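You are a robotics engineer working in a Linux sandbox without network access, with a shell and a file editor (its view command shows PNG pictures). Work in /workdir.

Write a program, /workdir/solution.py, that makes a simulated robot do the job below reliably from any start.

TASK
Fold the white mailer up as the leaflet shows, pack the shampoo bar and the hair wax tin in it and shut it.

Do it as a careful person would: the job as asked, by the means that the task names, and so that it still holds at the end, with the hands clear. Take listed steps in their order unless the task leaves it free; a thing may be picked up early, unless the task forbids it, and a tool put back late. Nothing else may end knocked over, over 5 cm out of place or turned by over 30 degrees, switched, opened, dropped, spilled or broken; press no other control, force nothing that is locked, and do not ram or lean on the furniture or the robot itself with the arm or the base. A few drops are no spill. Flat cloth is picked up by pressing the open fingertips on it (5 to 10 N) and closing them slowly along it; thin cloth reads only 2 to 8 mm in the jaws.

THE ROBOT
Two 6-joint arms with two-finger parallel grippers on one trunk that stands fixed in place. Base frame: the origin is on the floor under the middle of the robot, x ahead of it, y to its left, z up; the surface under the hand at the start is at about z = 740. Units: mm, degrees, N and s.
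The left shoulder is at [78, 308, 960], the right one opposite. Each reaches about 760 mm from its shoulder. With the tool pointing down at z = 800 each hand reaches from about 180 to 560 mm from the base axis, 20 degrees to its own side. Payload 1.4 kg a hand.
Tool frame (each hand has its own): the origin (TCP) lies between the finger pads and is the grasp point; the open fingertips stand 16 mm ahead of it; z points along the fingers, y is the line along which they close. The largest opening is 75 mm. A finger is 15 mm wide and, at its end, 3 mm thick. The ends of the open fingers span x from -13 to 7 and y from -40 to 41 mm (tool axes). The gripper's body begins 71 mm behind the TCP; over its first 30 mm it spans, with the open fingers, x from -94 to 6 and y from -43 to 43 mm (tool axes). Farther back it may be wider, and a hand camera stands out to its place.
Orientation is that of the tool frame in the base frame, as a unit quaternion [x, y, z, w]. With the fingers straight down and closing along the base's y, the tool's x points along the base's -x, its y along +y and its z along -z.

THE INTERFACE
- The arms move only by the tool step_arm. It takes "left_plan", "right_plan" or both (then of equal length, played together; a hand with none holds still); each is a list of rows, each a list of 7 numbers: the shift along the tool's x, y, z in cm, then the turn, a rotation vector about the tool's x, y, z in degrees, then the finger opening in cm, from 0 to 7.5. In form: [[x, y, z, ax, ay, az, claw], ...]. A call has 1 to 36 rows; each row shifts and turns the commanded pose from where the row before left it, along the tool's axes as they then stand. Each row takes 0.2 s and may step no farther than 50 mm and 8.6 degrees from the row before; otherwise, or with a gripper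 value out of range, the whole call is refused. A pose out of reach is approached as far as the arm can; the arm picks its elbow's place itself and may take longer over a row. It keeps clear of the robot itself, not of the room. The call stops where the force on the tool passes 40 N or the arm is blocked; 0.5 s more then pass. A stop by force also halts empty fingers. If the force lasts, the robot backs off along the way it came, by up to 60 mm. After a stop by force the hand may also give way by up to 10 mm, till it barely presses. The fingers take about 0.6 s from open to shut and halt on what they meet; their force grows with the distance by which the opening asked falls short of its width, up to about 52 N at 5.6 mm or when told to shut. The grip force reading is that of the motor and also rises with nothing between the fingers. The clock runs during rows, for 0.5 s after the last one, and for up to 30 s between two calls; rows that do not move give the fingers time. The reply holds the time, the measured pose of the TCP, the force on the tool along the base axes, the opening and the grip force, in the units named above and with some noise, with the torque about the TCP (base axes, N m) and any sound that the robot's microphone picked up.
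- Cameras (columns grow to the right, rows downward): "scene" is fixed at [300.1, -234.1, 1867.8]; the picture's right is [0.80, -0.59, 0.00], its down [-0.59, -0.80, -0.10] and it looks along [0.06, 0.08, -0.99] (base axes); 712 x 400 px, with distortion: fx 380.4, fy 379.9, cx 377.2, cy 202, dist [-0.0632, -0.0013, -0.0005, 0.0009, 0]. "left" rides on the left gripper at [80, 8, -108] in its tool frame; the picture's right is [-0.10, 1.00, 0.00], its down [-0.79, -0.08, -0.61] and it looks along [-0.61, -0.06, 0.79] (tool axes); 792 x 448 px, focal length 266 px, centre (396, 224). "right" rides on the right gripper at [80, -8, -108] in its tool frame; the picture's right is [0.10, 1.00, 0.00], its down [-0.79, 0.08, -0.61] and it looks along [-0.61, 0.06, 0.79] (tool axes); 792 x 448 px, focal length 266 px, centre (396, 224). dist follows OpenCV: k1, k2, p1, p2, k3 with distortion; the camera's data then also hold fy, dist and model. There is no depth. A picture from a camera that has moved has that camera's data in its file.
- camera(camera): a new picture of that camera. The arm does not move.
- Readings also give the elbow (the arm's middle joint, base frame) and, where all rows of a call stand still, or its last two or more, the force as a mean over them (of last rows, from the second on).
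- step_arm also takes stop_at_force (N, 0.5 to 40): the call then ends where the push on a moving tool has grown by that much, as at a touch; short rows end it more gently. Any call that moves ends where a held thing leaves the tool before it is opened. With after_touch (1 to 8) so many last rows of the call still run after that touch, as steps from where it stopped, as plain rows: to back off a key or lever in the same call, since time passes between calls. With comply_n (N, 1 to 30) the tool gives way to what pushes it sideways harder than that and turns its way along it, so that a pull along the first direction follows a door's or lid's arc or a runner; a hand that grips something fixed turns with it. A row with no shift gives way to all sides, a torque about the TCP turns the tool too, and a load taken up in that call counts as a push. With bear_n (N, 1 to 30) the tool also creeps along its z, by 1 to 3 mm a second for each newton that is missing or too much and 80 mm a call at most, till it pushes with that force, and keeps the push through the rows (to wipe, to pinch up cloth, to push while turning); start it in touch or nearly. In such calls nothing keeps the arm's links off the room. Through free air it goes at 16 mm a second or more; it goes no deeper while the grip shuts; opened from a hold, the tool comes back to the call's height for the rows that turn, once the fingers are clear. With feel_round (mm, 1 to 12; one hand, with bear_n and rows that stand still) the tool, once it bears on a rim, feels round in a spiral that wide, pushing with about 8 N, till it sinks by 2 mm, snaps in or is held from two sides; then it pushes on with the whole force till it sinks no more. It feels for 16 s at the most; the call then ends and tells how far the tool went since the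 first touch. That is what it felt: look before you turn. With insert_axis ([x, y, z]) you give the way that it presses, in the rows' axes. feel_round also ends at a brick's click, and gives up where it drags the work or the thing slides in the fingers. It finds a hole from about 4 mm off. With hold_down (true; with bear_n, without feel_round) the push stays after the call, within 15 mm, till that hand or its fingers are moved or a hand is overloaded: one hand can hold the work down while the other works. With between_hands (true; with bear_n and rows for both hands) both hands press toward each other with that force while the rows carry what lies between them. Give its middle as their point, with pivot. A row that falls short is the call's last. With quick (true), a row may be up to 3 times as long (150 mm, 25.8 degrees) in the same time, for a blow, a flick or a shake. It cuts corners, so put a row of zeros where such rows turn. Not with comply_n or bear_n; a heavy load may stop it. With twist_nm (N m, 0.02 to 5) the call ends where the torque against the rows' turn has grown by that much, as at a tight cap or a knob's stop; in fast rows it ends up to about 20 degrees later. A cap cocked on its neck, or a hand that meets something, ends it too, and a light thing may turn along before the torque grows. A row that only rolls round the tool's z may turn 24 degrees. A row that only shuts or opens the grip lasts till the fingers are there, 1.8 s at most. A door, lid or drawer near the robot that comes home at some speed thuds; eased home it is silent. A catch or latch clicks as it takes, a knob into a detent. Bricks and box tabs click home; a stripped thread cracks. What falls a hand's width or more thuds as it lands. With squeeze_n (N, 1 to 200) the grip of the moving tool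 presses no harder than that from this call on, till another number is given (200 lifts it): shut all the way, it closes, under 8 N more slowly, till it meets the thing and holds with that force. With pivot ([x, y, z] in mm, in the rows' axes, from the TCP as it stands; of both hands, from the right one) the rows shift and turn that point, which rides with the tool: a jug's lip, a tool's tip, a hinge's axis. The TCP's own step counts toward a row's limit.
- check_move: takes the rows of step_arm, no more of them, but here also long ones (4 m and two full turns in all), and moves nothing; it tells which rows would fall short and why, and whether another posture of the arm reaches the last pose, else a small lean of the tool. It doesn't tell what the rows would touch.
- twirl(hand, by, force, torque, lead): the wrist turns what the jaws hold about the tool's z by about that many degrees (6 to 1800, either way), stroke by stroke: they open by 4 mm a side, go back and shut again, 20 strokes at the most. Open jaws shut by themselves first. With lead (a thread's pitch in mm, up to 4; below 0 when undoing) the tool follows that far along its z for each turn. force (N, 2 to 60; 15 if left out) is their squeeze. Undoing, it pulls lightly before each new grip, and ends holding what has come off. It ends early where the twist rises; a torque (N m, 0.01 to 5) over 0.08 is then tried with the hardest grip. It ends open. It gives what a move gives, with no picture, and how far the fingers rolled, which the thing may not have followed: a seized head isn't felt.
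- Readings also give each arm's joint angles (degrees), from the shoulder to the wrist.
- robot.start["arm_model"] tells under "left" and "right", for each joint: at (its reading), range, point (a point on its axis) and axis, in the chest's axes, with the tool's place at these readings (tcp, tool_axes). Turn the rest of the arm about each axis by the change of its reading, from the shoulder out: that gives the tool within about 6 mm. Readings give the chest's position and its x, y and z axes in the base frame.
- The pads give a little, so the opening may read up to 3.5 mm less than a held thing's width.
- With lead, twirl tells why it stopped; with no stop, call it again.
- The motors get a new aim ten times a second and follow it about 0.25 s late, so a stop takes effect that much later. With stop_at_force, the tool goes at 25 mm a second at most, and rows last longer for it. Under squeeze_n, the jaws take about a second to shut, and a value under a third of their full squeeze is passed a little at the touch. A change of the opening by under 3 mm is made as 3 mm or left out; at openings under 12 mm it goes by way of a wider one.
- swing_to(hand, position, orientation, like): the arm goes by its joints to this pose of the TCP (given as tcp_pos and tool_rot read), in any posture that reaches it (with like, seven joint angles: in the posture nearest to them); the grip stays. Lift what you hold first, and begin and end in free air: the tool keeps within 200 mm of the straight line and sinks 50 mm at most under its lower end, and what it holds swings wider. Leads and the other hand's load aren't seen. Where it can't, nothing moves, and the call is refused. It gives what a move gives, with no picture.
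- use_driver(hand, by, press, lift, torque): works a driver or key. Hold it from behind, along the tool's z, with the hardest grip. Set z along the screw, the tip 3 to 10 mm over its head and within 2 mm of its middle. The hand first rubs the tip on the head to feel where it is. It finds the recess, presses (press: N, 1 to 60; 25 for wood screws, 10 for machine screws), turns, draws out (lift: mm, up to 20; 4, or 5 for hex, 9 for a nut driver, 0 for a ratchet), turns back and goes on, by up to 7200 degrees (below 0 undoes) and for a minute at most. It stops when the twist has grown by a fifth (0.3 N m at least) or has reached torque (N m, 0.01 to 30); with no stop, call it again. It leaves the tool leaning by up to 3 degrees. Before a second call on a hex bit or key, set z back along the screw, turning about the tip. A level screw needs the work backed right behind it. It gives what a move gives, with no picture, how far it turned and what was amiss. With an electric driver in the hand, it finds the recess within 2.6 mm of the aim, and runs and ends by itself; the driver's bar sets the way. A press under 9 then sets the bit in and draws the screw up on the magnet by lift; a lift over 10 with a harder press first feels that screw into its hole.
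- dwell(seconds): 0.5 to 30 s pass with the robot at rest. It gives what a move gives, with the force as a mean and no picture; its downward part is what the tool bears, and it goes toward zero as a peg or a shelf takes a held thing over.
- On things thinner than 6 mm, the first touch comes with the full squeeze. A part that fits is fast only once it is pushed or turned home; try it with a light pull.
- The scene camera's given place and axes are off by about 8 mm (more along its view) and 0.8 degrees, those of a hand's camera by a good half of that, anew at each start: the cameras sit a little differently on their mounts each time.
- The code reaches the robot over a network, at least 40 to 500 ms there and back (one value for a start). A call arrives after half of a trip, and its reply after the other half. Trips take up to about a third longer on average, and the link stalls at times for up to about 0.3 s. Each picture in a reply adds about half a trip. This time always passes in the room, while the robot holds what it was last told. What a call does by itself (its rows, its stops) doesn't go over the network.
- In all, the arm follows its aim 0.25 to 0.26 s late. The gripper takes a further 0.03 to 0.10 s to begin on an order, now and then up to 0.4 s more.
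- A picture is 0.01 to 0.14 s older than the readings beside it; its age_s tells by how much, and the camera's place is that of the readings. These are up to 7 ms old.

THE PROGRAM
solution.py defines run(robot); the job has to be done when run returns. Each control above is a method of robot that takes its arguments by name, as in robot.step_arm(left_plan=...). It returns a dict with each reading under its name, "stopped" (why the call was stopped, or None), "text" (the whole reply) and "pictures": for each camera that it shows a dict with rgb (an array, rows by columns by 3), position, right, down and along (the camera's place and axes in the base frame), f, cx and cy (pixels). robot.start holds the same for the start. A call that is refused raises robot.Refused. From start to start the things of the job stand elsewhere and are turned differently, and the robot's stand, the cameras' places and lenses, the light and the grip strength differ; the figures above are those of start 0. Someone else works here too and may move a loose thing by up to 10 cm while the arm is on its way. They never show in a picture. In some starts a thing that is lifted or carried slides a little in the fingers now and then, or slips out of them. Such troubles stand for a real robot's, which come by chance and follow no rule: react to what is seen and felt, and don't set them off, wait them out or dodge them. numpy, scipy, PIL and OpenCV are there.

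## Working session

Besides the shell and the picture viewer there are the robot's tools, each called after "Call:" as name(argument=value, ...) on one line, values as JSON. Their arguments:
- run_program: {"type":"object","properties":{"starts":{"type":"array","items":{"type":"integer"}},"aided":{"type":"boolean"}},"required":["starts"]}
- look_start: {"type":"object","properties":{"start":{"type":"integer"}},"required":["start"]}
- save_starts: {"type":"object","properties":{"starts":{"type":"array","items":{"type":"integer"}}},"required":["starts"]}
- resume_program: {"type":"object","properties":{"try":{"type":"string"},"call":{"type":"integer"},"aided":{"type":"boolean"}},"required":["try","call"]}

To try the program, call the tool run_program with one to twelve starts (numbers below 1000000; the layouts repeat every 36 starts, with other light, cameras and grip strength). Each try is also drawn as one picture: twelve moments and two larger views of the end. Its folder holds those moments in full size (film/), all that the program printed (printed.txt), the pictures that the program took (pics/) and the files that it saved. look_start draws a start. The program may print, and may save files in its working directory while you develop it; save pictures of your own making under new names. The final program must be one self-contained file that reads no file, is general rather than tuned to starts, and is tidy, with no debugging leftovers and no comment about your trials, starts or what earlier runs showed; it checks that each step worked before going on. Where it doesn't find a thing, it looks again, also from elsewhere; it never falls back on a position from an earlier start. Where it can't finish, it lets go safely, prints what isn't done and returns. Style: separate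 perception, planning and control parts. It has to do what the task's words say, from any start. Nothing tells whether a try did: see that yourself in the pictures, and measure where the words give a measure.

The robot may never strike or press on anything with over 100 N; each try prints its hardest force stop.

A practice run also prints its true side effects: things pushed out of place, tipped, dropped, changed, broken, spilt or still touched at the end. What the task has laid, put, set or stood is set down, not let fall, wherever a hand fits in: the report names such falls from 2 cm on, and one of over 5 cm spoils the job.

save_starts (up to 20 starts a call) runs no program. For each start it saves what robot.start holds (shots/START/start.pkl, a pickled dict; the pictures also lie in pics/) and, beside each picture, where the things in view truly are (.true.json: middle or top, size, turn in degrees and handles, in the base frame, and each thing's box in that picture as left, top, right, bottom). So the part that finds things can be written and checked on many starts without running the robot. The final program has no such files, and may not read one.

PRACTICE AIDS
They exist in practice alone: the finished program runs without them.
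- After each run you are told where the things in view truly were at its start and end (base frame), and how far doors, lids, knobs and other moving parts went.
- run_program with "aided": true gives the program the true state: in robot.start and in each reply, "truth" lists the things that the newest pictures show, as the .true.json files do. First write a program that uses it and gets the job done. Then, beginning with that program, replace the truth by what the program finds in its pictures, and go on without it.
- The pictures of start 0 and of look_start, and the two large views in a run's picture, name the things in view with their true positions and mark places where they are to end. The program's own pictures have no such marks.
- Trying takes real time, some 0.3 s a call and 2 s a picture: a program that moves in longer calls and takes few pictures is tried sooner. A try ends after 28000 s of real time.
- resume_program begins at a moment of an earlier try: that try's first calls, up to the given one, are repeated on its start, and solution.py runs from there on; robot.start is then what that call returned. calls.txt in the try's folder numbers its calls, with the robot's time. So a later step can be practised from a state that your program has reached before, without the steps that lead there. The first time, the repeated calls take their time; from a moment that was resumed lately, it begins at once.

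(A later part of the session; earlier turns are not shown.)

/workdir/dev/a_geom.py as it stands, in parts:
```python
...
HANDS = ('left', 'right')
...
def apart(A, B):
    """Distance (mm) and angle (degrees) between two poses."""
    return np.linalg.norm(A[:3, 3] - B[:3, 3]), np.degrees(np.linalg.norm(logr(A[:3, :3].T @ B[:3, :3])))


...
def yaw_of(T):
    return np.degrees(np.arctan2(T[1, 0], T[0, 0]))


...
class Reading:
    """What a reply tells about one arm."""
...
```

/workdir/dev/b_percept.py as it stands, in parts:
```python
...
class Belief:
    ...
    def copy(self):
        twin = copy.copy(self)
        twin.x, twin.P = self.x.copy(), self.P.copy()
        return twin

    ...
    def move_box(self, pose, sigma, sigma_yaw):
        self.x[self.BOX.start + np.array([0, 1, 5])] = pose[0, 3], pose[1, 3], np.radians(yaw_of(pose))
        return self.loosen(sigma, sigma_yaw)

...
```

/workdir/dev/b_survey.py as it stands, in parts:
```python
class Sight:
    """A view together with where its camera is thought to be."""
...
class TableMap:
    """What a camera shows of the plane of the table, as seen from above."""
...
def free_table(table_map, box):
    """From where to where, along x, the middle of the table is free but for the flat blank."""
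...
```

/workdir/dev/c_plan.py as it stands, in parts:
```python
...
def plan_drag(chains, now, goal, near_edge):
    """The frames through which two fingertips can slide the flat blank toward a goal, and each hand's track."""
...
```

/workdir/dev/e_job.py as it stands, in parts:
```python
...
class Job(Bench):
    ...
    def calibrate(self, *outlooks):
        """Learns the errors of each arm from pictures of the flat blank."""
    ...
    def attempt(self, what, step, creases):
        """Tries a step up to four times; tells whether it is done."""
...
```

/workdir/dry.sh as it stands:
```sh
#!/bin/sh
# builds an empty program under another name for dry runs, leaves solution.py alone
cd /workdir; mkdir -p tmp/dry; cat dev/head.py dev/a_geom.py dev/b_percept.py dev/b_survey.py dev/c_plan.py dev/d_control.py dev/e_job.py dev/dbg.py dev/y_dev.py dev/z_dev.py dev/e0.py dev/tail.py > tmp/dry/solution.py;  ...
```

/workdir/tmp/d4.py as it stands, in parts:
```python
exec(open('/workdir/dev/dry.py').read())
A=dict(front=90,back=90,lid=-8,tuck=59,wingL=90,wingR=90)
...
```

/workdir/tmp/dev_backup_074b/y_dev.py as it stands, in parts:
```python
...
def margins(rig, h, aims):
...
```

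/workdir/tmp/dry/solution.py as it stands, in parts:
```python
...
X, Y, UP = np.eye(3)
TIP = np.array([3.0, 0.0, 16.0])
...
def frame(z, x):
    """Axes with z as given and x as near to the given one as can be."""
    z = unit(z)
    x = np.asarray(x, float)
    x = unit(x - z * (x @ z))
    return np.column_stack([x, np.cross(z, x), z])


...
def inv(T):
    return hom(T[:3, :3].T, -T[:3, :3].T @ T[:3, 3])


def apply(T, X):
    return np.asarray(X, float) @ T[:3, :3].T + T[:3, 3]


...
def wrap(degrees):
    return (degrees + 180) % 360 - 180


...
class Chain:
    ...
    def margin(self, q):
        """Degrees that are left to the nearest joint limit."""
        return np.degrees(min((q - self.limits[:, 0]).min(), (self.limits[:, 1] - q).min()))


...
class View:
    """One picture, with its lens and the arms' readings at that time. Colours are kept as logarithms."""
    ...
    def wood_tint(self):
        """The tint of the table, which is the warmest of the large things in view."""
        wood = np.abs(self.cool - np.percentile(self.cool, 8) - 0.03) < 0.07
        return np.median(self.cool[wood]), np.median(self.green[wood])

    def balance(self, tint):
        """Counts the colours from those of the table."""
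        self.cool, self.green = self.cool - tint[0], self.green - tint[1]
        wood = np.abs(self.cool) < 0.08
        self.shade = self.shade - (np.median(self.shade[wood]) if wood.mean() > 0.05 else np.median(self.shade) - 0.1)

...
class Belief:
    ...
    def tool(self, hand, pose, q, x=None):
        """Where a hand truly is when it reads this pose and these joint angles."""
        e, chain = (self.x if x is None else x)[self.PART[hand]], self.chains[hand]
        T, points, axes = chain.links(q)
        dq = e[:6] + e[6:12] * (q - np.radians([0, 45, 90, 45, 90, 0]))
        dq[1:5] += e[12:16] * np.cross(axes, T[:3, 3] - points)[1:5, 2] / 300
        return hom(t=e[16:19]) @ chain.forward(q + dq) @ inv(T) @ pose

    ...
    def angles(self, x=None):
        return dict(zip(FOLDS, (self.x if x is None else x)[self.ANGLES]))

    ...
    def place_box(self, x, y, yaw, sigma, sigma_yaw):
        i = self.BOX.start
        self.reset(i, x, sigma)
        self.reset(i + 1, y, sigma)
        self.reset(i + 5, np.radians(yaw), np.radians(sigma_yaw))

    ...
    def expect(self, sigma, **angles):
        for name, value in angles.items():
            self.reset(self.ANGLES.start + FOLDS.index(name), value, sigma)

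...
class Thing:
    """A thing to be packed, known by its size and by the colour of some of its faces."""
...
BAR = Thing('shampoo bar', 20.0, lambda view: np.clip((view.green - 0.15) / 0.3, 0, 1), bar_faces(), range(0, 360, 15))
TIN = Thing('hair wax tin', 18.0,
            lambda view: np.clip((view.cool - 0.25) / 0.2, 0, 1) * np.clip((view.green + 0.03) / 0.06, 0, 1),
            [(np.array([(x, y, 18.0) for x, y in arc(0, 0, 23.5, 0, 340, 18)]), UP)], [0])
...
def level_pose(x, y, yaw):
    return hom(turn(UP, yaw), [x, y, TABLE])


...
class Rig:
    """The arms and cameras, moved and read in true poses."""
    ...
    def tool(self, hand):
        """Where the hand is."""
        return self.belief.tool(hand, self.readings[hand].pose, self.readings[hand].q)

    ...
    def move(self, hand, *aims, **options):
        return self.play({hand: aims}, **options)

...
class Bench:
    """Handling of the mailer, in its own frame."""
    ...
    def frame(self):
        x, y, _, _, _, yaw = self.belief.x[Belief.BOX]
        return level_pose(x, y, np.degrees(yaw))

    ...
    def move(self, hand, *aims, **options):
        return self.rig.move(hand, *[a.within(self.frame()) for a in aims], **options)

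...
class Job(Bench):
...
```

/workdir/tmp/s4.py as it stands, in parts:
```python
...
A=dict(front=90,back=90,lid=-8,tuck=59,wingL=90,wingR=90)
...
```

```bash
cd /workdir && for f in head tail dbg y_dev z_dev e0 dry; do echo "=== $f"; cat dev/$f.py; done; cat tmp/ld.py
```

```text
=== head
__name__ = 'prog'
=== tail
import sys as _s, types as _t
_m = _t.ModuleType('prog'); _m.__dict__.update(globals()); _s.modules['prog'] = _m
=== dbg
def draw(B,view,s=1,hands=True,pts=False,flip=True):
    img=cv2.resize(np.clip(view.rgb[:,:,::-1],0,255).astype('uint8'),None,fx=s,fy=s,interpolation=cv2.INTER_CUBIC)
    Tc=B.camera(view)
    def line(a,b,col):
        if a[2]>20 and b[2]>20:
            u=np.clip((view.pixels(np.array([a,b]))+0.5)*s-0.5,-9000,9000)
            cv2.line(img,tuple((u[0]*16).astype(int).tolist()),tuple((u[1]*16).astype(int).tolist()),col,1,cv2.LINE_AA,4)
    if pts:
        e=Outline(view,Tc,B.box(),B.angles(),B.robot_depth(view,Tc))
        if len(e.uv):
          off,fd=e.match(view,3)
          for u,f,o,g in zip(e.uv,e.core,off,fd):
            cv2.circle(img,tuple((((u+0.5)*s-0.5)*16).astype(int).tolist()),20,((0,200,0) if f else (255,120,0)) if g and abs(o)<1.5 else (0,0,255),-1,cv2.LINE_AA,4)
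    else:
      PP=panel_poses(B.angles())
      for n in NAMES:
        T=inv(Tc)@B.box()@PP[n]; P=np.array([[x,y,0] for x,y in PANELS[n][3]],float)
        P[:,2]=1.5*np.sign(inv(T)[2,3]); Y=apply(T,P)
        for a,b in zip(Y,np.roll(Y,-1,0)): line(a,b,(0,0,255))
    if hands:
      for h,r in view.readings.items():
        T=inv(Tc)@B.tool(h,r.pose,r.q)
        for H in hand_hulls(h,r.opening)[:None if h!=view.name else 11]:
            Y=apply(T,H)
            if (Y[:,2]>15).all():
                hull=cv2.convexHull((((view.pixels(Y)+0.5)*s-0.5)*16).astype(np.int32)); cv2.polylines(img,[hull],True,(0,255,255),1,cv2.LINE_AA,4)
    return img[::-1,::-1].copy() if flip and view.name!='scene' else img
def tile(ims,f='tmp/a.png',cols=2,w=1584):
    ims=[cv2.resize(i,(ims[0].shape[1],ims[0].shape[0])) for i in ims]
    while len(ims)%cols: ims.append(np.zeros_like(ims[0]))
    im=np.vstack([np.hstack(ims[i:i+cols]) for i in range(0,len(ims),cols)])
    s=min(1,w/im.shape[1]); cv2.imwrite(f,cv2.resize(im,None,fx=s,fy=s,interpolation=cv2.INTER_AREA))
=== y_dev

# ================================================================ DEV HARNESS
import pickle, os, time, glob
LOGF = open('log.txt', 'w') if '/runs/' in os.getcwd() else None
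def log(*a):
    print(*a, file=LOGF, flush=True)
def say(*a):
    log(*a); print(*a)
np.set_printoptions(suppress=True, precision=1, linewidth=200)
DATA = []
class Spy:
    def __init__(s, robot, n=0):
        s._r = robot; s.n = n; s.start = robot.start; s.Refused = robot.Refused; s.truth = robot.start.get('truth', []); s.t = 0; s.last = robot.start
        s.txt = open('texts.txt', 'w')
    def __getattr__(s, name):
        f = getattr(s._r, name)
        def g(**kw):
            r = f(**kw); s.n += 1
            print(s.n, name, {k: (len(v) if k.endswith('plan') else v) for k, v in kw.items()}, '\n', r['text'], file=s.txt, flush=True)
            if r.get('truth'): s.truth = r['truth']
            if 't' in r: s.t = r['t']; s.last = r
            s.reply = r
            return r
        return g
SHORT = {'front wall':'front','back wall':'back','lid':'lid','tuck flap':'tuck'}
for w, c in (('right','R'),('left','L')):
    SHORT.update({w+' outer wall':'outer'+c, w+' wall top':'top'+c, w+' inner wall':'inner'+c, w+' back ear':'backear'+c, w+' front ear':'frontear'+c, w+' lid wing':'wing'+c})
def truth_of(spy):
    ang = {}; box = None
    for t in spy.truth:
        n = t['name'].replace('white mailer', '').strip()
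        if n == '': box = (*t['centre'], t['yaw'], t['tilt'])
        elif n in SHORT: ang[SHORT[n]] = t['now']
    return box, ang
def tr(rig):
    box, ang = truth_of(rig.robot)
    return 'T%s ' % (list(box) if box else '') + ' '.join('%s=%.0f' % kv for kv in ang.items() if abs(kv[1]) > 0.6)
def be(rig):
    B = rig.belief; b = B.x[B.BOX]
    return 'B[%.1f %.1f %.1f yaw %.1f tilt %.1f] ' % (*b[:3], wrap(np.degrees(b[5])), np.degrees(np.hypot(b[3], b[4]))) + ' '.join('%s=%.0f' % kv for kv in B.angles().items() if abs(kv[1]) > 0.6)
def keep(rig, obj=None):
    spy = rig.robot; rig.robot = None
    pickle.dump((rig, obj), open('ck_%d.pkl' % spy.n, 'wb')); rig.robot = spy
    log('checkpoint', spy.n)
def restore(robot, run, call):
    rig, obj = pickle.load(open(glob.glob('/workdir/runs/%s*/ck_%d.pkl' % (run, call))[0], 'rb'))
    rig.robot = Spy(robot, call)
    for c in rig.chains.values(): c.limits[2, 0] = Chain.STRETCHED
    return rig, obj
def stash(rig, view):
    """Keeps what is needed to fit this picture again offline."""
    v = {k: a for k, a in view.__dict__.items() if k not in ('shade', 'cool', 'green')}; v['tint'] = rig.tints[view.name]; v['rgb'] = np.clip(v['rgb'], 0, 255).astype('uint8')
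    pickle.dump((v, rig.belief, truth_of(rig.robot)), open('v_%03d.pkl' % rig.robot.n, 'wb'))
def snap(rig, cam, fit=False, **kw):
    v = rig.look(cam); stash(rig, v); sh = None
    if fit:
        sh = rig.belief.see_mailer(v, **kw); log('  fit', rig.robot.n, cam, 'share %.2f' % sh['all'], be(rig))
    cv2.imwrite('o_%03d.jpg' % rig.robot.n, draw(rig.belief, v))
    return v
def Mf(rig):
    """mailer frame with z=0 on the table"""
    b = rig.belief.x[rig.belief.BOX]
    return hom(rotv([0, 0, b[5]]), [b[0], b[1], TABLE])
def at_tip(R, p, tip):
    return hom(R, np.asarray(p, float) - R @ np.asarray(tip, float))
def show(rig, h, tip=TIP, tag=''):
    M = inv(Mf(rig)); r = rig.readings[h]
    DATA.append(dict(h=h, tag=tag, qa=rig.arms[h].q.copy(), way=rig.arms[h].way.copy(), cmd=rig.arms[h].command.copy(), q=r.q, pose=r.pose, F=r.force, T=rig.robot.last[h + '_wrist_torque'], tip=tip))
    pickle.dump((DATA, rig.chains), open('d.pkl', 'wb'))
    log('%d t=%.0f %s %s tip' % (rig.robot.n, rig.robot.t, tag, h[0]), apply(M @ rig.tool(h), tip), 'aim', apply(M @ rig.aim(h).pose, tip), 'F', M[:3, :3] @ r.force, 'w%.1f' % r.opening, tr(rig))
def calibrate(rig):
    m = truth_of(rig.robot)[0]
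    B = rig.belief; B.place_box(m[0], m[1], m[3], 1, 0.5)
    C = apply(Mf(rig), [0, 30, 0])
    rig.play({h: [Aim(hom(frame([0, 0, -1], [-1, 0, 0]), [300, s * 330, 950]), 75)] for h, s in zip(HANDS, (1, -1))}, step=40, swing=7, free=True)
    for h, s in zip(HANDS, (1, -1)):
        for i, (dx, dy, z, zx, zy, a) in enumerate([(-60, 60, 900, 0, 0, 0), (-30, 60, 850, 0.2, -0.5, 50), (-60, 130, 800, 0.2, -0.6, 90), (-90, 0, 810, 0.6, 0, -10), (-60, 30, 810, 0.1, -0.1, 40)]):
            R = frame([zx, zy * s, -1], [-np.cos(np.radians(a)), s * np.sin(np.radians(a)), 0])
            rig.move(h, Aim(hom(R, [C[0] + dx, C[1] + s * dy, z]), 75), step=40, swing=7, free=True)
            v = rig.look(h); stash(rig, v)
            ft = B.see_fingertips(v) if i < 3 else None
            sh = B.see_mailer(v, reaches=(30, 25, 20, 15, 10, 6, 4, 3, 3) if i < 3 else (15, 10, 6, 4, 3, 3))
            log('cal', h, i, ft, 'share %.2f' % sh['all'], be(rig))
            cv2.imwrite('o_%03d.jpg' % rig.robot.n, draw(B, v))
        rig.move(h, Aim(hom(frame([0, 0, -1], [-1, 0, 0]), [300, s * 330, 900]), 75), step=40, swing=7, free=True)
    snap(rig, 'scene', True, reaches=(12, 10, 6, 4, 3, 2))
    for h in HANDS: log(h, np.degrees(B.x[B.PART[h]][:6]), B.x[B.PART[h]][16:19], B.x[B.PART[h]][22:])

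from scipy.spatial import ConvexHull, cKDTree
def hull_points(H, step=2.5):
    c = ConvexHull(H); P = []
    for t in H[c.simplices]:
        n = int(max(np.linalg.norm(t - np.roll(t, 1, 0), axis=1)) / step) + 1
        i, j = np.mgrid[:n + 1, :n + 1]; k = i + j <= n
        P.append(t[0] + np.outer(i[k] / n, t[1] - t[0]) + np.outer(j[k] / n, t[2] - t[0]))
    P = np.vstack(P); return P[np.unique(np.round(P / (step * 0.7)), axis=0, return_index=True)[1]], c.equations
_HC = {}
def hand_model(h, w):
    k = (h, round(w))
    if k not in _HC:
        parts = [hull_points(H) for H in hand_hulls(h, w)]
        P = np.vstack([p for p, _ in parts]); _HC[k] = (P, np.concatenate([[i] * len(p) for i, (p, _) in enumerate(parts)]), cKDTree(P), [e for _, e in parts])
    return _HC[k]
PARTS = ['f%d' % i for i in range(5)] * 2 + ['body', 'wrist', 'stalk', 'cam']
def hand_dist(h, T, w, X):
    P, part, tree, EQ = hand_model(h, w)
    Y = apply(inv(T), X); d, j = tree.query(Y)
    near = np.nonzero(d < 25)[0]
    if len(near):
        ins = np.min([(Y[near] @ E[:, :3].T + E[:, 3]).max(1) for E in EQ], 0)
        d[near] = np.where(ins < 0, ins, d[near])
    i = d.argmin()
    return d[i], PARTS[part[j[i]]], i
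def hands_gap(TL, wl, TR, wr):
    P, part = hand_model('right', wr)[:2]
    d, a, i = hand_dist('left', TL, wl, apply(TR, P[::5]))
    return '%.0f %s-%s' % (d, a, PARTS[part[::5][i]])
_G = {n: (lambda g: g[inside(PANELS[n][3], g)])(np.mgrid[-214:215:2.5, -113:267:2.5].reshape(2, -1).T) for n in NAMES}
_G = {n: np.vstack([np.c_[g, np.zeros(len(g))], EDGE_AT[EDGE_PANEL == i]]) for i, (n, g) in enumerate(_G.items())}
def box_gaps(h, T, w, angles, limit=12):
    """T in the mailer frame with z=0 on the table"""
    out = []; PP = panel_poses(angles)
    for n in NAMES:
        d, a, i = hand_dist(h, T, w, apply(PP[n], _G[n]) + [0, 0, 1.5])
        if d - 1.5 < limit: out.append('%s:%s %.0f' % (n, a, d - 1.5))
    P, part = hand_model(h, w)[:2]; z = apply(T, P)[:, 2]; k = part >= 10
    if z[k].min() < 25: out.append('table:%s %.0f' % (PARTS[part[k][z[k].argmin()]], z[k].min()))
    return ' | '.join(out)
def margins(rig, h, aims):
    q = rig.arms[h].q; last = rig.aim(h); worst = (999, 0, 0)
    for k, a in enumerate(aims):
        for u in (0.25, 0.5, 0.75, 1):
            b = last.toward(a, u)
            pose, q, short = rig.belief.reading_for(h, b.pose, q)
            c = rig.chains[h]; qc = q + c.jacobian(q).T @ b.load / Arm.STIFFNESS
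            m = np.degrees(np.minimum(qc - c.limits[:, 0], c.limits[:, 1] - qc))
            worst = min(worst, (m.min() - short, int(m.argmin()) + 1, k))
        last = a
    return worst
_play = Rig.play
def checked_play(rig, paths, *a, **k):
    for h, aims in paths.items():
        w = margins(rig, h, aims)
        if w[0] < 5: log('  !! margin %s %.0f joint %d aim %d' % (h, *w))
    ok = _play(rig, paths, *a, **k)
    if not ok: log('  !! STOP', rig.robot.n, rig.robot.last['stopped'], [l for l in rig.robot.last['text'].split('\n') if 'short' in l])
    if not ok and STRICT[0] and 'held thing' not in str(rig.robot.last['stopped']): raise SystemExit
    return ok
STRICT = [True]
Rig.play = checked_play
def gaps(rig, angles=None, tag='', limit=8):
    M = inv(Mf(rig)); A = dict(rig.belief.angles()); A.update(truth_of(rig.robot)[1]); A.update(angles or {})
    T = {h: M @ rig.tool(h) for h in HANDS}; w = {h: rig.readings[h].opening for h in HANDS}
    log('   gaps', tag, 'hands', hands_gap(T['left'], w['left'], T['right'], w['right']), *['%s[%s]' % (h[0], box_gaps(h, T[h], w[h], A, limit)) for h in HANDS])
def sync(rig, sigma=1.0):
    rig.belief.expect(sigma, **truth_of(rig.robot)[1])
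=== z_dev

def _see_angle(self, panel, expected):
    rig = self.rig
    rig.belief.expect(8, **{panel: expected})
    for cam in ('left', 'right', 'scene')[:CAMS[0]]:
        v = rig.look(cam); stash(rig, v)
    sync(rig); true_place(rig); a = truth_of(rig.robot)[1].get(panel, expected)
    log('  see', rig.robot.n, panel, '%.1f' % a, tr(rig))
    return a
CAMS = [3]
Job.see_angle = _see_angle
Job.checkpoint = lambda self: keep(self.rig)
def true_place(rig, s=1.0):
    m = truth_of(rig.robot)[0]
    if m: rig.belief.place_box(m[0], m[1], m[3], s, s / 2)
def _glance(self, *cams, loose=(1, 0.5), **k):
    for c in cams:
        v = self.rig.look(c); stash(self.rig, v)
        true_place(self.rig); sync(self.rig)
        cv2.imwrite('o_%03d.jpg' % self.rig.robot.n, draw(self.belief, v))
    log('  glance', self.rig.robot.n, tr(self.rig))
Job.glance = _glance
=== e0
def run(robot): pass
=== dry
"""Kinematic dry run: prints the smallest joint margin and gaps for every play."""
import sys, pickle; sys.path.insert(0, '/workdir/tmp/dry')
import solution as S
from solution import *
def seg(P, a, b):
    d = b - a; u = np.clip((P - a) @ d / (d @ d), 0, 1)
    return np.linalg.norm(P - a - u[:, None] * d, axis=1)
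def rod_points(rods): return [(a + np.linspace(0, 1, 12)[:, None] * (b - a), r) for a, b, r in rods]
_G2 = {n: np.vstack([g[::5], EDGE_AT[EDGE_PANEL == NAMES.index(n)]]) for n, g in S._G.items()}
def all_gaps(rig, T, q, w, M, angles, hands):
    out = {}
    PP = panel_poses(angles); pts = {n: apply(M, apply(PP[n], _G2[n]) + [0, 0, 1.5]) for n in NAMES}
    rods = {h: rig.chains[h].rods(q[h]) for h in HANDS}
    cloud = {h: apply(T[h], hand_model(h, w[h])[0][::6]) for h in HANDS}
    for h in hands:
        c = h[0] + ':'
        for n, P in pts.items():
            if np.linalg.norm(P - apply(T[h], [-20, 0, -80]), axis=1).min() < 150:
                d, a, i = hand_dist(h, T[h], w[h], P); out[c + a + '-' + n] = d - 1.5
            out[c + 'rod-' + n] = min((seg(P, a, b) - r).min() for a, b, r in rods[h]) - 1.5
        part = hand_model(h, w[h])[1][::6]
        out[c + 'body-table'] = cloud[h][part >= 10, 2].min() - TABLE
        box = lambda P: np.linalg.norm(np.maximum(0, np.c_[P[:, 0] - 175, 795 - P[:, 2], P[:, 2] - 925]), axis=1).min()
        out[c + 'beam'] = min([box(cloud[h])] + [box(P) - r for P, r in rod_points(rods[h])]) - 5
    if np.linalg.norm(T['left'][:3, 3] - T['right'][:3, 3]) < 420:
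        d, a, i = hand_dist('left', T['left'], w['left'], cloud['right']); out['HANDS ' + a + '-' + PARTS[hand_model('right', w['right'])[1][::6][i]]] = d - 10
        out['RODS'] = min([(seg(cloud[o], a, b) - r).min() for h, o in (HANDS, HANDS[::-1]) for a, b, r in rods[h]] + [(seg(P, a, b) - r - r2).min() for a, b, r in rods['left'] for P, r2 in rod_points(rods['right'])]) - 10
    return out
_aim = Stroke.aim
def aim2(self, angle, moment=0.0):
    a = _aim(self, angle, moment); a.state = self.state(angle); return a
Stroke.aim = aim2
_within = Aim.within
def within2(self, T):
    a = _within(self, T)
    if hasattr(self, 'state'): a.state = self.state
    return a
Aim.within = within2
HOLD = ['r']
class Fake:
    n = 0; t = 0
    def __init__(s, start): s.start = start; s.truth = []
    def dwell(s, **k): pass
class DryRig(Rig):
    limit = 6; quiet = False
    def tool(self, h):
        return self.arms[h].aim.pose if self.arms[h].aim else Rig.tool(self, h)
    def wait(self, s): pass
    def place(self, hand, *aims, within=1.0, **o): return self.move(hand, *aims, **o)
    def play(self, paths, step=20, swing=6, **o):
        import inspect
        names = [f.function for f in inspect.stack()[1:7] if f.function not in ('move', 'place', 'play')]
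        line = [f.lineno for f in inspect.stack()[1:7] if f.function not in ('move', 'place', 'play')][0]
        M = Mf(self); worst = {}; mar = (999,)
        for k, goals in enumerate(zip(*paths.values())):
            begin = {h: self.arms[h].aim for h in paths}
            n = max(1, int(max(max(apart(begin[h].pose, g.pose)[0] / 20, apart(begin[h].pose, g.pose)[1] / 10) for h, g in zip(paths, goals))))
            for i in range(n):
                st = self.belief.angles()
                for h, g in zip(paths, goals):
                    a = begin[h].toward(g, (i + 1) / n); c = self.chains[h]
                    q, short = c.solve(a.pose, self.arms[h].q); self.arms[h].q = q; self.arms[h].aim = a
                    qc = q + c.jacobian(q).T @ a.load / Arm.STIFFNESS
                    m = np.degrees(np.minimum(qc - c.limits[:, 0], c.limits[:, 1] - qc)); mar = min(mar, (m.min() - short, h[0], int(m.argmin()) + 1, k))
                    if hasattr(g, 'state'):
                        s0 = getattr(begin[h], 'state', g.state)
                        st.update({p: s0.get(p, v) + (v - s0.get(p, v)) * (i + 1) / n for p, v in g.state.items()})
                        if i == n - 1: a.state = g.state
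                if not self.quiet:
                    G = all_gaps(self, {h: self.arms[h].aim.pose for h in HANDS}, {h: self.arms[h].q for h in HANDS}, {h: self.arms[h].aim.opening for h in HANDS}, M, st, HANDS if any(hasattr(g, 'state') for g in goals) else paths)
                    for key, d in G.items():
                        if d < self.limit and d < worst.get(key, (99,))[0]: worst[key] = (d, k)
        self.worst_margin = min(getattr(self, 'worst_margin', (999,)), (*mar, names[0] + ':%d' % line))
        if not self.quiet:
            txt = ' '.join('%s %.0f@%d' % (key, *v) for key, v in sorted(worst.items(), key=lambda kv: kv[1]) if not ('f0' in key and v[0] > -3.5) and not (key[2:4] in ('f1','f2','f4') and key[0] == HOLD[0] and key.endswith(('earR', 'front'))))
            if txt or mar[0] < 15: print('%-22s' % ('/'.join(names[:2][::-1]) + ':%d' % line), 'margin %.0f %s j%d@%d |' % mar, txt)
        return True
def make(x, y, yaw, start=26, **angles):
    rig = DryRig(Fake(pickle.load(open('/workdir/shots/%d/start.pkl' % start, 'rb'))))
    rig.belief.place_box(x, y, yaw, 1, 1); rig.belief.expect(1, **angles)
    job = Job(rig); rig.quiet = True; job.park(*HANDS); rig.quiet = False
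    return job
S.show = lambda *a, **k: None
S.log = lambda *a, **k: None
def see(self, panel, expected):
    self.belief.expect(1, **{panel: expected}); return expected
Job.see_angle = see; Job.checkpoint = lambda self: None
Job.glance = lambda self, *a, **k: None

def follow(self, hand, *aims, **k): self.move(hand, *aims)
Job.follow = follow
import sys,pickle,glob; sys.path.insert(0,'/workdir/tmp/dry')
from solution import *
_TINT={}
def tint_of(run,cam):
    s=int(glob.glob('/workdir/runs/%s*'%run)[0].split('start')[1])
    if (s,cam) not in _TINT:
        fs=sorted(glob.glob('/workdir/runs/*_start%d/v_*.pkl'%s))
        for f in fs:
            d=pickle.load(open(f,'rb'))[0]
            if d['name']==cam: break
        _TINT[s,cam]=mkview(d).wood_tint()
    return _TINT[s,cam]
def mkview(d):
    v=View.__new__(View); v.__dict__.update(d); v.rgb=v.rgb.astype('float32')+0.5
    red, green, blue = np.log(v.rgb + 4).transpose(2, 0, 1)
    v.shade, v.cool, v.green = (green + blue) / 2, blue - red, green - (red + blue) / 2
    return v
def load(run,n):
    d,B,t=pickle.load(open(glob.glob('/workdir/runs/%s*/v_%03d.pkl'%(run,n))[0],'rb'))
    v=mkview(d); v.balance(d.get('tint') or tint_of(run,v.name)); return v,B,t
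def views(run):
    return [int(f[-7:-4]) for f in sorted(glob.glob('/workdir/runs/%s*/v_*.pkl'%run))]
```

```bash
cd /workdir && df -h . | tail -1 && du -sh runs && ls runs/073*/ | head -30 && ls runs/073*/pics | head -8 && head -c 1500 runs/073*/texts.txt && head -5 runs/073*/calls.txt && python3 -c "
import json,glob
f=sorted(glob.glob('/workdir/shots/26/pics/*scene.true.json'))[0]
print(open(f).read()[:2500])"
```

```text
/dev/vda        252G  3.3G   78G   5% /
1.7G	runs
calls.txt
ck_366.pkl
ck_385.pkl
d.pkl
film
film.png
log.txt
o_383.jpg
o_384.jpg
o_385.jpg
pics
printed.txt
solution.py
texts.txt
v_383.pkl
v_384.pkl
v_385.pkl
440_left.json
440_left.png
441_right.json
441_right.png
442_scene.json
442_scene.png
342 step_arm {'right_plan': 19} 
 t: 697.3
left_tcp_pos: [441.6, 159.9, 869.5]
left_tool_rot: [-0.091, 0.817, -0.559, 0.112]
left_force: [0.1, -1.3, -1.2]
left_wrist_torque: [0.02, 0.01, 0.03]
left_gripper_width: 0.0
left_grasp_force: 4.2
left_joint angles: [-3.1, 33.7, 0.0, 117.9, -5.4, 25.0, 31.5]
left_elbow: [226.1, 308.9, 1180.1]
right_tcp_pos: [417.2, -83.7, 836.1]
right_tool_rot: [0.051, 0.921, 0.254, 0.29]
right_force: [-2.7, -0.8, -0.2]
right_wrist_torque: [-0.02, 0.03, 0.05]
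right_gripper_width: 0.0
right_grasp_force: 30.4
right_joint angles: [23.8, 18.2, 0.0, 131.9, -14.6, 79.9, 34.2]
right_elbow: [153.9, -258.9, 1211.1]
right joints allow a turn about the tool's z of: [80.0, -160.0]
chest position: [0.1, 0.1, 959.9]
chest axes: [[1.0, 0.0, 0.0], [0.0, 1.0, 0.0], [0.0, 0.0, 1.0]]
343 step_arm {'right_plan': 15} 
 t: 701.0
left_tcp_pos: [441.7, 159.9, 869.7]
left_tool_rot: [-0.091, 0.817, -0.559, 0.112]
left_force: [-0.5, -0.6, -0.1]
left_wrist_torque: [0.06, 0.04, 0.03]
left_gripper_width: 0.0
left_grasp_force: 3.9
left_joint angles: [-3.1, 33.6, 0.0, 117.9, -5.4, 25.0, 31.5]
left_elbow: [226.1, 308.9, 1180.1]
right_tcp_pos: [406.3, -83.0, 820.9]
right_tool_rot: [0.052, 0.929, 0.252, 0.267]
right_force: [0.7, -1.0, 20.2]
right_wrist_torque: [0.14, 0.07, 0.09]
right_gripper_width: 0.0
right_grasp_force: 30.5
right_joint angles: [24.2, 20.0, 0.0, 132.6, -14.5, 79.1, 34.7]
right_elbow: [161.3, -255.0, 1208.0]
right joints allow a turn about the tool's z of: [90.0, -1601 2.2 s step_arm
2 5.0 s step_arm
3 5.1 s camera
4 7.9 s step_arm
5 8.0 s camera
{"time_s": 0.0, "things": [{"name": "white mailer", "centre": [343.0, -45.0, 741.0], "size": [166.0, 103.0, 3.0], "yaw": -167.0, "tilt": 0, "foot_top_z": [740.0, 743.0], "box": [354, 193, 427, 281]}, {"name": "shampoo bar", "centre": [443.0, 338.0, 750.0], "size": [78.0, 52.0, 20.0], "yaw": 104.0, "tilt": 0, "foot_top_z": [740.0, 760.0], "box": [187, 199, 230, 236]}, {"name": "white mailer inside", "top": [344.0, -49.0, 743.0], "size": [122.0, 76.0], "yaw": -167.0}, {"name": "hair wax tin", "centre": [366.0, -389.0, 749.0], "size": [52.0, 52.0, 18.0], "yaw": 51.0, "tilt": 0, "foot_top_z": [740.0, 758.0], "box": [531, 188, 555, 213]}, {"name": "white mailer front wall", "centre": [325.0, 35.0, 741.0],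 "moves": "turns", "axis": [0.98, 0.22, 0.0], "pivot": [332.0, 6.0, 741.0], "now": 0.0, "shut_open": [90.0, 0.0], "box": [333, 211, 381, 290]}, {"name": "white mailer left front ear", "centre": [425.0, 56.0, 741.0], "handles": [[443.0, 56.0, 741.0]], "moves": "turns", "axis": [0.22, -0.98, 0.0], "pivot": [403.0, 53.0, 741.0], "now": -0.0, "shut_open": [90.0, 0.0], "box": [335, 206, 339, 217]}, {"name": "white mailer right front ear", "centre": [225.0, 12.0, 741.0], "handles": [[210.0, 4.0, 741.0]], "moves": "turns", "axis": [-0.22, 0.98, 0.0], "pivot": [247.0, 19.0, 741.0], "now": -0.0, "shut_open": [90.0, 0.0], "box": [356, 280, 387, 308]}, {"name": "white mailer lid", "centre": [378.0, -203.0, 741.0], "moves": "turns", "axis": [-0.98, -0.22, 0.0], "pivot": [367.0, -155.0, 741.0], "now": -0.0, "shut_open": [90.0, 0.0], "box": [425, 176, 494, 248]}, {"name": "white mailer right lid wing", "centre": [286.0, -224.0, 741.0], "handles": [[267.0, -238.0, 741.0]], "moves": "turns", "axis": [-0.22, 0.98, 0.0], "pivot": [307.0, -217.0, 741.0], "now": 0.0, "shut_open": [90.0, 0.0], "box": [452, 233, 494, 263]}, {"name": "white mailer tuck flap", "centre": [395.0, -278.0, 741.0], "handles": [[399.0, -297.0, 741.0]], "moves": "turns", "axis": [-0.98, -0.22, 0.0], "pivot": [389.0, -252.0, 741.0], "now": -0.0, "shut_open": [90.0, 0.0], "box": [469, 170, 512, 229]}, {"name": "white mailer back wall", "centre": [361.0, -125.0, 741.0], "moves": "turns", "axis": [-0.98, -0.22, 0.0], "pivot": [354.0, -95.0, 741.0], "now": -0.0, "shut_open": [90.0, 0.0], "box": [398, 184, 453, 262]}, {"name": "white mailer right back ear", "centre": [260.0, -146.0, 741.0], "handles": [[243.0, -146.0, 741.0]], "moves": "turns", "axis": [-0.22, 0.98, 0.0], "pivot": [283.0, -143.0, 741.0], "now": 0.
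```

```bash
cd /workdir && cp dev/y_dev.py tmp/y_dev_old.py && cp dev/z_dev.py tmp/z_dev_old.py && python3 - <<'EOF'
old = open('dev/y_dev.py').read()
geo = old[old.index('from scipy.spatial import ConvexHull'):old.index('def margins(')]
new = r'''
# ================================================================ DEV HARNESS
import pickle, os, time, glob, json, sys, traceback
LOGF = open('log.txt', 'w') if '/runs/' in os.getcwd() else None
def log(*a):
    print(*a, file=LOGF, flush=True)
np.set_printoptions(suppress=True, precision=1, linewidth=200)
class Spy:
    def __init__(s, robot, n=0):
        s._r = robot; s.n = n; s.start = robot.start; s.Refused = robot.Refused; s.truth = robot.start.get('truth', []); s.t = 0; s.last = robot.start
        s.txt = open('texts.txt', 'w'); s.told = {}; s.known = {}
    def __getattr__(s, name):
        f = getattr(s._r, name)
        def g(**kw):
            r = f(**kw); s.n += 1
            print(s.n, name, {k: (len(v) if k.endswith('plan') else v) for k, v in kw.items()}, '\n', r['text'], file=s.txt, flush=True)
            if r.get('truth'): s.truth = r['truth']
            if 't' in r: s.t = r['t']; s.last = r
            s.reply = r
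            for l in r['text'].split('\n'):
                if 'heard' in l: log('   **', s.n, l)
            return r
        return g
SHORT = {'front wall':'front','back wall':'back','lid':'lid','tuck flap':'tuck'}
for w, c in (('right','R'),('left','L')):
    SHORT.update({w+' outer wall':'outer'+c, w+' wall top':'top'+c, w+' inner wall':'inner'+c, w+' back ear':'backear'+c, w+' front ear':'frontear'+c, w+' lid wing':'wing'+c})
def truth_of(spy):
    ang = {}; box = None
    for t in spy.truth:
        n = t['name'].replace('white mailer', '').strip()
        if n == '': box = (*t['centre'], t['yaw'], t['tilt'])
        elif n in SHORT: ang[SHORT[n]] = t['now']
    return box, ang
def items_of(spy):
    return {t['name'].split()[-1]: (*t['centre'], t['yaw'], t['tilt']) for t in spy.truth if t['name'] in ('shampoo bar', 'hair wax tin')}
def nm(n): return n.replace('frontear', 'fe').replace('backear', 'be')
def ints(v): return '[' + ' '.join('%.0f' % a for a in v) + ']'
def changes(spy):
    """truth that has changed since it was last told"""
    box, ang = truth_of(spy); out = []
    for k, v in [('box', box), *items_of(spy).items()]:
        if v and (k not in spy.told or np.abs(np.subtract(v, spy.told[k])).max() >= 2):
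            spy.told[k] = v; out.append(k + ints(v))
    for k, v in ang.items():
        if abs(v - spy.told.get(k, 0)) >= 2.5:
            spy.told[k] = v; out.append('%s=%.0f' % (nm(k), v))
    return ' '.join(out)
def errors(rig):
    box, ang = truth_of(rig.robot); B = rig.belief; b = B.x[B.BOX]; A = B.angles()
    s = 'B[%.0f %.0f %.0f]' % (*b[:2], wrap(np.degrees(b[5])))
    if box: s += ' err[%.1f %.1f %.1f]' % (b[0] - box[0], b[1] - box[1], wrap(np.degrees(b[5]) - box[3]))
    return s + ' ' + ' '.join('%s=%.0f/%.0f' % (nm(k), A[k], ang[k]) for k in ang if abs(A[k] - ang[k]) > 3.5)
def caller(skip=('move', 'place', 'play', 'travel', 'logged_play', 'logged_glance', 'logged_sight', 'park', 'carry', 'approach')):
    f = sys._getframe(1); names = []
    while f and len(names) < 1:
        if f.f_code.co_name not in skip: names.append('%s:%d' % (f.f_code.co_name, f.f_lineno))
        f = f.f_back
    return names[0]
def Mf(rig): return rig.belief.frame()
''' + geo
open('dev/y_dev.py','w').write(new)
open('dev/z_dev.py','w').write(r'''
_play, _look, _glance, _sight, _attempt = Rig.play, Rig.look, Bench.glance, Job.sight, Job.attempt
def logged_play(rig, paths, *a, **k):
    try:
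        return _play(rig, paths, *a, **k)
    except Trouble as t:
        log('   !! STOP', t); raise
    finally:
        M = inv(Mf(rig)); spy = rig.robot; s = ''
        for h in paths:
            r = rig.readings[h]; tip = apply(M @ rig.tool(h), TIP); m = rig.chains[h].margin(r.q)
            s += ' %s%s d%s F%s w%.0f%s' % (h[0], ints(tip), ints(tip - apply(M @ paths[h][-1].pose, TIP)), ints(M[:3, :3] @ r.force), r.opening, ' MARGIN%.0f' % m if m < 4 else '')
        log('%d t%.0f %s%s | %s' % (spy.n, spy.t, caller(), s, changes(spy)))
def logged_look(rig, cam):
    B = rig.belief.copy(); v = _look(rig, cam); spy = rig.robot
    d = {k: a for k, a in v.__dict__.items() if k not in ('shade', 'cool', 'green')}; d['tint'] = rig.tints[cam]; d['rgb'] = np.clip(d['rgb'], 0, 255).astype('uint8')
    pickle.dump((d, B, truth_of(spy), items_of(spy)), open('v_%03d.pkl' % spy.n, 'wb'))
    return v
def logged_glance(self, *cams, **k):
    spy = self.rig.robot; n = spy.n + 1; fit = None; t = time.process_time()
    try:
        fit = _glance(self, *cams, **k); return fit
    finally:
        log('  G %d-%d %s %s %s %.1fs %s | %s' % (n, spy.n, caller(), ''.join(c[0] for c in cams), '%.2f/%d' % (fit.found.mean() if len(fit.found) else 0, len(fit.found)) if fit else 'FAILED', time.process_time() - t, errors(self.rig), changes(spy)))
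        pickle.dump((self.belief, k), open('g_%03d.pkl' % spy.n, 'wb'))
def logged_sight(self, thing, *cams, **k):
    place = _sight(self, thing, *cams, **k); spy = self.rig.robot; t = items_of(spy).get(thing.name.split()[-1])
    log('  S %d %s %s %s %s true %s' % (spy.n, caller(), thing.name.split()[-1], ''.join(c[0] for c in cams), None if place is None else ints(place), t and ints(t)))
    return place
def logged_attempt(self, what, step, creases):
    rig = self.rig; spy = rig.robot; rig.robot = None
    pickle.dump((self, what), open('ck_%d.pkl' % spy.n, 'wb')); rig.robot = spy
    log('==== %d t%.0f %s' % (spy.n, spy.t, what))
    if what == PLAN.get('stop'): raise SystemExit
    if LIMIT[0] < time.time(): log('time limit'); raise SystemExit
    return _attempt(self, what, step, creases)
_withdraw = Bench.withdraw
def logged_withdraw(self):
    log('#### TROUBLE', self.rig.robot.n, repr(sys.exc_info()[1])); TROUBLES.append(1)
    if len(TROUBLES) > PLAN.get('troubles', 99): raise SystemExit
    return _withdraw(self)
TROUBLES = []; LIMIT = [time.time() + 1e6]
def hook():
    Rig.play, Rig.look, Bench.glance, Job.sight, Job.attempt, Bench.withdraw = logged_play, logged_look, logged_glance, logged_sight, logged_attempt, logged_withdraw
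PLAN = {}
def run(robot):
    hook(); PLAN.update(json.load(open('/workdir/tmp/plan.json'))); LIMIT[0] = time.time() + 60 * PLAN.get('minutes', 1e4)
    start = os.getcwd().split('start')[-1].split('_')[0]; res = PLAN.get('resume', {}).get(start)
    if res:
        job, first = pickle.load(open(glob.glob('/workdir/runs/%s*/ck_%d.pkl' % tuple(res))[0], 'rb'))
        job.rig.robot = Spy(robot, res[1])
        job.things = {h: BAR if t == BAR.name else TIN for h, t in job.things.items()}
    else:
        job = Job(Rig(Spy(robot))); first = None
    steps = job.steps()
    if first: steps = steps[[s[0] for s in steps].index(first):]
    try:
        for step in steps:
            if step[0] in PLAN.get('skip', []): continue
            if not job.attempt(*step):
                log('GAVE UP', step[0]); return
        log('DONE', job.rig.robot.t, errors(job.rig)); job.rig.robot.told = {}; log(changes(job.rig.robot))
    except SystemExit:
        log('EXIT')
    except Exception:
        log('CRASH', traceback.format_exc())
Thing.__reduce__ = lambda self: (str, (self.name,))
''')
EOF
cat > dev/e0.py <<'EOF'
EOF
cat > tmp/ld.py <<'EOF'
import sys,pickle,glob; sys.path.insert(0,'/workdir/tmp/dry')
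from solution import *
def rundir(run):
    return glob.glob('/workdir/runs/%s*'%run)[0]
def mkview(d):
    v=View.__new__(View); v.__dict__.update(d); v.rgb=v.rgb.astype('float32')+0.5
    red, green, blue = np.log(v.rgb + 4).transpose(2, 0, 1)
    v.shade, v.cool, v.green = (green + blue) / 2, blue - red, green - (red + blue) / 2
    return v
def load(run,n):
    d,B,t,*it=pickle.load(open(rundir(run)+'/v_%03d.pkl'%n,'rb'))
    v=mkview(d); v.balance(d.get('tint') or v.wood_tint()); v.items=it[0] if it else {}; return v,B,t
def after(run,n):
    fs=sorted(glob.glob(rundir(run)+'/g_*.pkl'),key=lambda f:int(f.split('_')[-1][:-4]))
    return next(pickle.load(open(f,'rb')) for f in fs if int(f.split('_')[-1][:-4])>=n)
def views(run):
    return sorted(int(f.split('_')[-1][:-4]) for f in glob.glob(rundir(run)+'/v_*.pkl'))
EOF
cat > dev/dry.py <<'EOF'
EOF
git status 2>/dev/null | head -1; cp tmp/dev_backup_074b/dry.py tmp/dry_old.py; python3 - <<'EOF'
s=open('/workdir/tmp/dry_old.py').read()
s=s.replace("rig.belief.place_box(x, y, yaw, 1, 1); rig.belief.expect(1, **angles)","rig.belief.move_box(level_pose(x, y, yaw), 1, 1); rig.belief.expect(1, **angles)")
s=s[:s.index("S.show =")]+'''S.log = lambda *a, **k: None
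def glance(self, *cams, slid=0, fingertips=False, **bent):
    self.belief.expect(1, **bent)
Job.glance = glance
def follow(self, hand, *aims, **k): self.move(hand, *aims)
Job.follow = follow
'''
s=s.replace("('move', 'place', 'play')","('move', 'place', 'play', 'travel', 'approach', 'carry', 'park')").replace("[1:7]","[1:9]")
open('/workdir/dev/dry.py','w').write(s)
EOF
echo '{}' > tmp/plan.json; cat > tmp/d5.py <<'EOF'
exec(open('/workdir/dev/dry.py').read())
import time
P=np.load('/workdir/tmp/poses.npy'); IT=pickle.load(open('/workdir/tmp/items.pkl','rb'))
print(P[:3], IT[0] if isinstance(IT,list) else list(IT.items())[:2])
job=make(400,0,0)
c=job.rig.chains['left']; print(c.axes, c.points, np.degrees(c.limits), np.degrees(c.at))
EOF
./dry.sh tmp/d5.py; cat tmp/s4.py | head -40
```

```text
[[480.1 -57.9   3.1]
 [438.4 -45.7  -1.5]
 [476.3  48.4  -1. ]] {'shampoo bar': (527.0, 154.0, -16.0), 'hair wax tin': (380.0, -459.0, 34.0)}
[[ 0.   0.  -1. ]
 [ 0.6  0.8  0. ]
 [ 0.6  0.8  0. ]
 [ 0.6  0.8  0. ]
 [ 0.8 -0.6 -0. ]
 [ 0.  -0.   1. ]] [[  60.1  300.1  919. ]
 [  76.6  288.7  959.9]
 [ 157.8  232.7 1204.8]
 [ 365.2   89.7 1192.4]
 [ 397.2   67.6 1118.1]
 [ 364.4   90.1 1083.1]] [[-148.  173.]
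 [ -88.  118.]
 [  22.  175.]
 [ -88.   88.]
 [   2.  178.]
 [-118.  118.]] [34.6 21.9 84.6 73.9 89.8 34.3]
exec(open('/workdir/dev/srch.py').read())
A=dict(front=90,back=90,lid=-8,tuck=59,wingL=90,wingR=90)
for t in 'LR': A.update({'outer'+t:90,'top'+t:90,'inner'+t:90,'backear'+t:90,'frontear'+t:90})
for bx in (400,417):
  M=level_pose(bx,0,-90); out=-X
  for side in (30,45,55):
    print('box',bx,'side',side)
    for p in ([-8,62,185],[-8,55,150],[-8,10,150],[-8,-15,135]):
        row=[]
        for lean in (-35,-25,-15,-5,5):
            R=turn(X,lean)@hand_axes(-out,side,out)
            a=tip_at(R,p,70)
            q,m,j=ik('left',M@a.pose); row.append('%d: %4.0f j%d'%(lean,m,j))
        print('  ',p,' | '.join(row))
```

```bash
cd /workdir && cat > tmp/d5.py <<'EOF'
exec(open('/workdir/dev/dry.py').read())
import time
P=np.load('/workdir/tmp/poses.npy'); IT=pickle.load(open('/workdir/tmp/items.pkl','rb'))
EDGES={}
for n in range(36):
    x,y,yaw=P[n]; job=make(x,y,np.degrees(yaw),n); rig=job.rig; rig.quiet=True
    st=rig.robot.start
    v=View('scene',st['pictures']['scene'],{h:Reading(st,h) for h in HANDS}); v.balance(v.wood_tint())
    ne,lf=free_table(TableMap(Sight(v,rig.belief)),job.frame()); EDGES[n]=(ne,lf)
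    rig.worst_margin=(999,)
    job.calibrate((60, 150, 0, 0, -35), (30, 100, 15, 0, 35))
    m1=rig.worst_margin
    gx = min(max(405, ne + 95), lf - 225)
    goal = level_pose(gx, 0, 179 if abs(yaw_of(job.frame())) > 90 else 1)
    now=job.frame(); seq=[]; t=time.time()
    try:
        for i in range(6):
            if apart(now,goal)[0]<15 and apart(now,goal)[1]<4.5: break
            fr,tr=plan_drag(rig.chains,now,goal,ne); 
            seq.append('%d %s %s'%(len(fr),ints(apply(inv(now),tr['left'][0])[:2]),ints(apply(inv(now),tr['right'][0])[:2]))); now=fr[-1]
    except Trouble as e: seq.append('TROUBLE')
    dt=time.time()-t
    rig.belief.move_box(goal,0,0); rig.worst_margin=(999,)
    job.calibrate((90, 55, 25, 20, 45), (70, 55, 25, -20, -45), (50, 60, 0, 0, 0))
    print(n,ints([x,y,np.degrees(yaw)]),'edge',ne,lf,'gx',gx,'cal %.0f %s j%d'%m1[:3],'cal2 %.0f %s j%d'%rig.worst_margin[:3],seq,'%.1fs'%dt,flush=True)
pickle.dump(EDGES,open('/workdir/tmp/edges.pkl','wb'))
EOF
./dry.sh tmp/d5.py
```

```text
0 [480 -58 180] edge 270.0 756.0 gx 405 cal 19 r j4 cal2 25 l j4 ['11 [-40 -82] [-35 238]'] 0.5s
1 [438 -46 -85] edge 330.0 804.0 gx 425.0 cal 20 r j4 cal2 25 l j4 ['11 [-35 160] [100 -80]'] 0.5s
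2 [476 48 -56] edge 318.0 756.0 gx 413.0 cal 25 l j4 cal2 25 l j4 ['11 [-35 238] [-40 -82]'] 0.6s
3 [510 78 71] edge 264.0 732.0 gx 405 cal 20 l j4 cal2 25 r j4 ['11 [35 238] [-40 -82]'] 0.4s
4 [456 20 -147] edge 222.0 684.0 gx 405 cal 25 l j4 cal2 25 l j4 ['11 [-40 -82] [-35 238]'] 0.4s
5 [383 -21 -159] edge 204.0 696.0 gx 405 cal 7 r j4 cal2 25 r j4 ['11 [-40 -82] [-35 238]'] 0.3s
6 [349 -161 -122] edge 222.0 624.0 gx 399.0 cal 6 r j4 cal2 25 r j4 ['11 [-40 -82] [35 238]'] 0.5s
7 [458 -86 -103] edge 312.0 714.0 gx 407.0 cal 18 r j4 cal2 25 l j4 ['11 [-100 -80] [35 238]'] 1.0s
8 [409 152 38] edge 264.0 768.0 gx 405 cal 4 l j4 cal2 25 r j4 ['11 [35 238] [-40 -82]'] 0.5s
9 [368 1 150] edge 228.0 708.0 gx 405 cal 5 r j4 cal2 25 l j4 ['11 [-40 -82] [-35 238]'] 0.2s
10 [439 -51 27] edge 282.0 762.0 gx 405 cal 15 r j4 cal2 25 r j4 ['11 [35 238] [-40 -82]'] 0.2s
11 [541 217 162] edge 270.0 774.0 gx 405 cal 22 l j4 cal2 25 l j4 ['11 [-40 -82] [-35 238]'] 0.6s
12 [477 -18 -53] edge 264.0 738.0 gx 405 cal 25 r j4 cal2 25 r j4 ['11 [-35 238] [-40 -82]'] 0.5s
13 [433 -151 106] edge 210.0 630.0 gx 405 cal 1 r j4 cal2 25 l j4 ['11 [100 -80] [-95 165]'] 0.3s
14 [451 14 -135] edge 252.0 720.0 gx 405 cal 25 r j4 cal2 25 r j4 ['11 [-40 -82] [-35 238]'] 0.4s
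15 [325 -92 -145] edge 156.0 576.0 gx 351.0 cal 6 r j4 cal2 21 r j4 ['11 [-40 -82] [-35 238]'] 0.4s
16 [445 158 68] edge 276.0 738.0 gx 405 cal 2 l j4 cal2 25 l j4 ['11 [95 165] [-100 -80]'] 0.5s
17 [395 86 -64] edge 270.0 708.0 gx 405 cal 6 l j4 cal2 25 r j4 ['11 [-35 238] [40 -82]'] 0.4s
18 [359 124 80] edge 174.0 630.0 gx 405 cal 5 l j4 cal2 25 r j4 ['11 [100 82] [-100 -80]'] 0.3s
19 [474 43 -45] edge 252.0 768.0 gx 405 cal 24 l j4 cal2 25 r j4 ['11 [-35 238] [-40 -82]'] 0.5s
20 [419 -194 -75] edge 210.0 648.0 gx 405 cal 4 r j4 cal2 25 r j4 ['11 [-95 165] [180 0]'] 0.5s
21 [450 -155 41] edge 222.0 726.0 gx 405 cal 5 r j4 cal2 25 l j4 ['11 [35 238] [-40 -82]'] 0.3s
22 [434 -45 -121] edge 216.0 648.0 gx 405 cal 17 r j4 cal2 25 r j4 ['11 [-40 -82] [-35 238]'] 0.5s
23 [356 61 -75] edge 228.0 672.0 gx 405 cal 3 l j4 cal2 25 l j4 ['11 [-35 238] [40 -82]'] 0.4s
24 [377 -125 -122] edge 210.0 648.0 gx 405 cal 2 r j4 cal2 25 r j4 ['11 [-40 -82] [-35 238]'] 0.5s
25 [420 -5 30] edge 216.0 654.0 gx 405 cal 13 l j4 cal2 25 l j4 ['11 [-35 238] [-40 -82]'] 0.2s
26 [343 -45 -167] edge 156.0 618.0 gx 393.0 cal 3 r j4 cal2 25 l j4 ['11 [-40 -82] [-35 238]'] 0.3s
27 [559 -45 83] edge 306.0 720.0 gx 405 cal 25 l j4 cal2 25 l j4 ['11 [95 165] [-40 -82]'] 0.4s
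28 [467 -164 -137] edge 312.0 798.0 gx 407.0 cal 11 r j4 cal2 25 r j4 ['11 [-40 -82] [-35 238]'] 0.6s
29 [451 -109 39] edge 312.0 738.0 gx 407.0 cal 9 r j4 cal2 25 r j4 ['11 [95 165] [-40 -82]'] 0.3s
30 [441 -21 136] edge 222.0 636.0 gx 405 cal 13 r j4 cal2 25 l j4 ['11 [-40 -82] [-35 238]'] 0.3s
31 [338 152 -131] edge 192.0 636.0 gx 405 cal 5 l j4 cal2 25 r j4 ['11 [-40 -82] [-35 238]'] 0.3s
32 [401 131 -74] edge 276.0 756.0 gx 405 cal 4 l j4 cal2 25 l j4 ['11 [-35 238] [100 -80]'] 0.6s
33 [375 95 150] edge 216.0 672.0 gx 405 cal 1 l j4 cal2 25 l j4 ['11 [-40 -82] [-35 238]'] 0.2s
34 [372 -113 -85] edge 240.0 660.0 gx 405 cal 2 r j4 cal2 25 l j4 ['11 [-95 165] [180 0]'] 0.4s
35 [317 -71 -89] edge 222.0 636.0 gx 405 cal 3 r j4 cal2 25 l j4 ['11 [-35 238] [180 0]'] 0.3s
```

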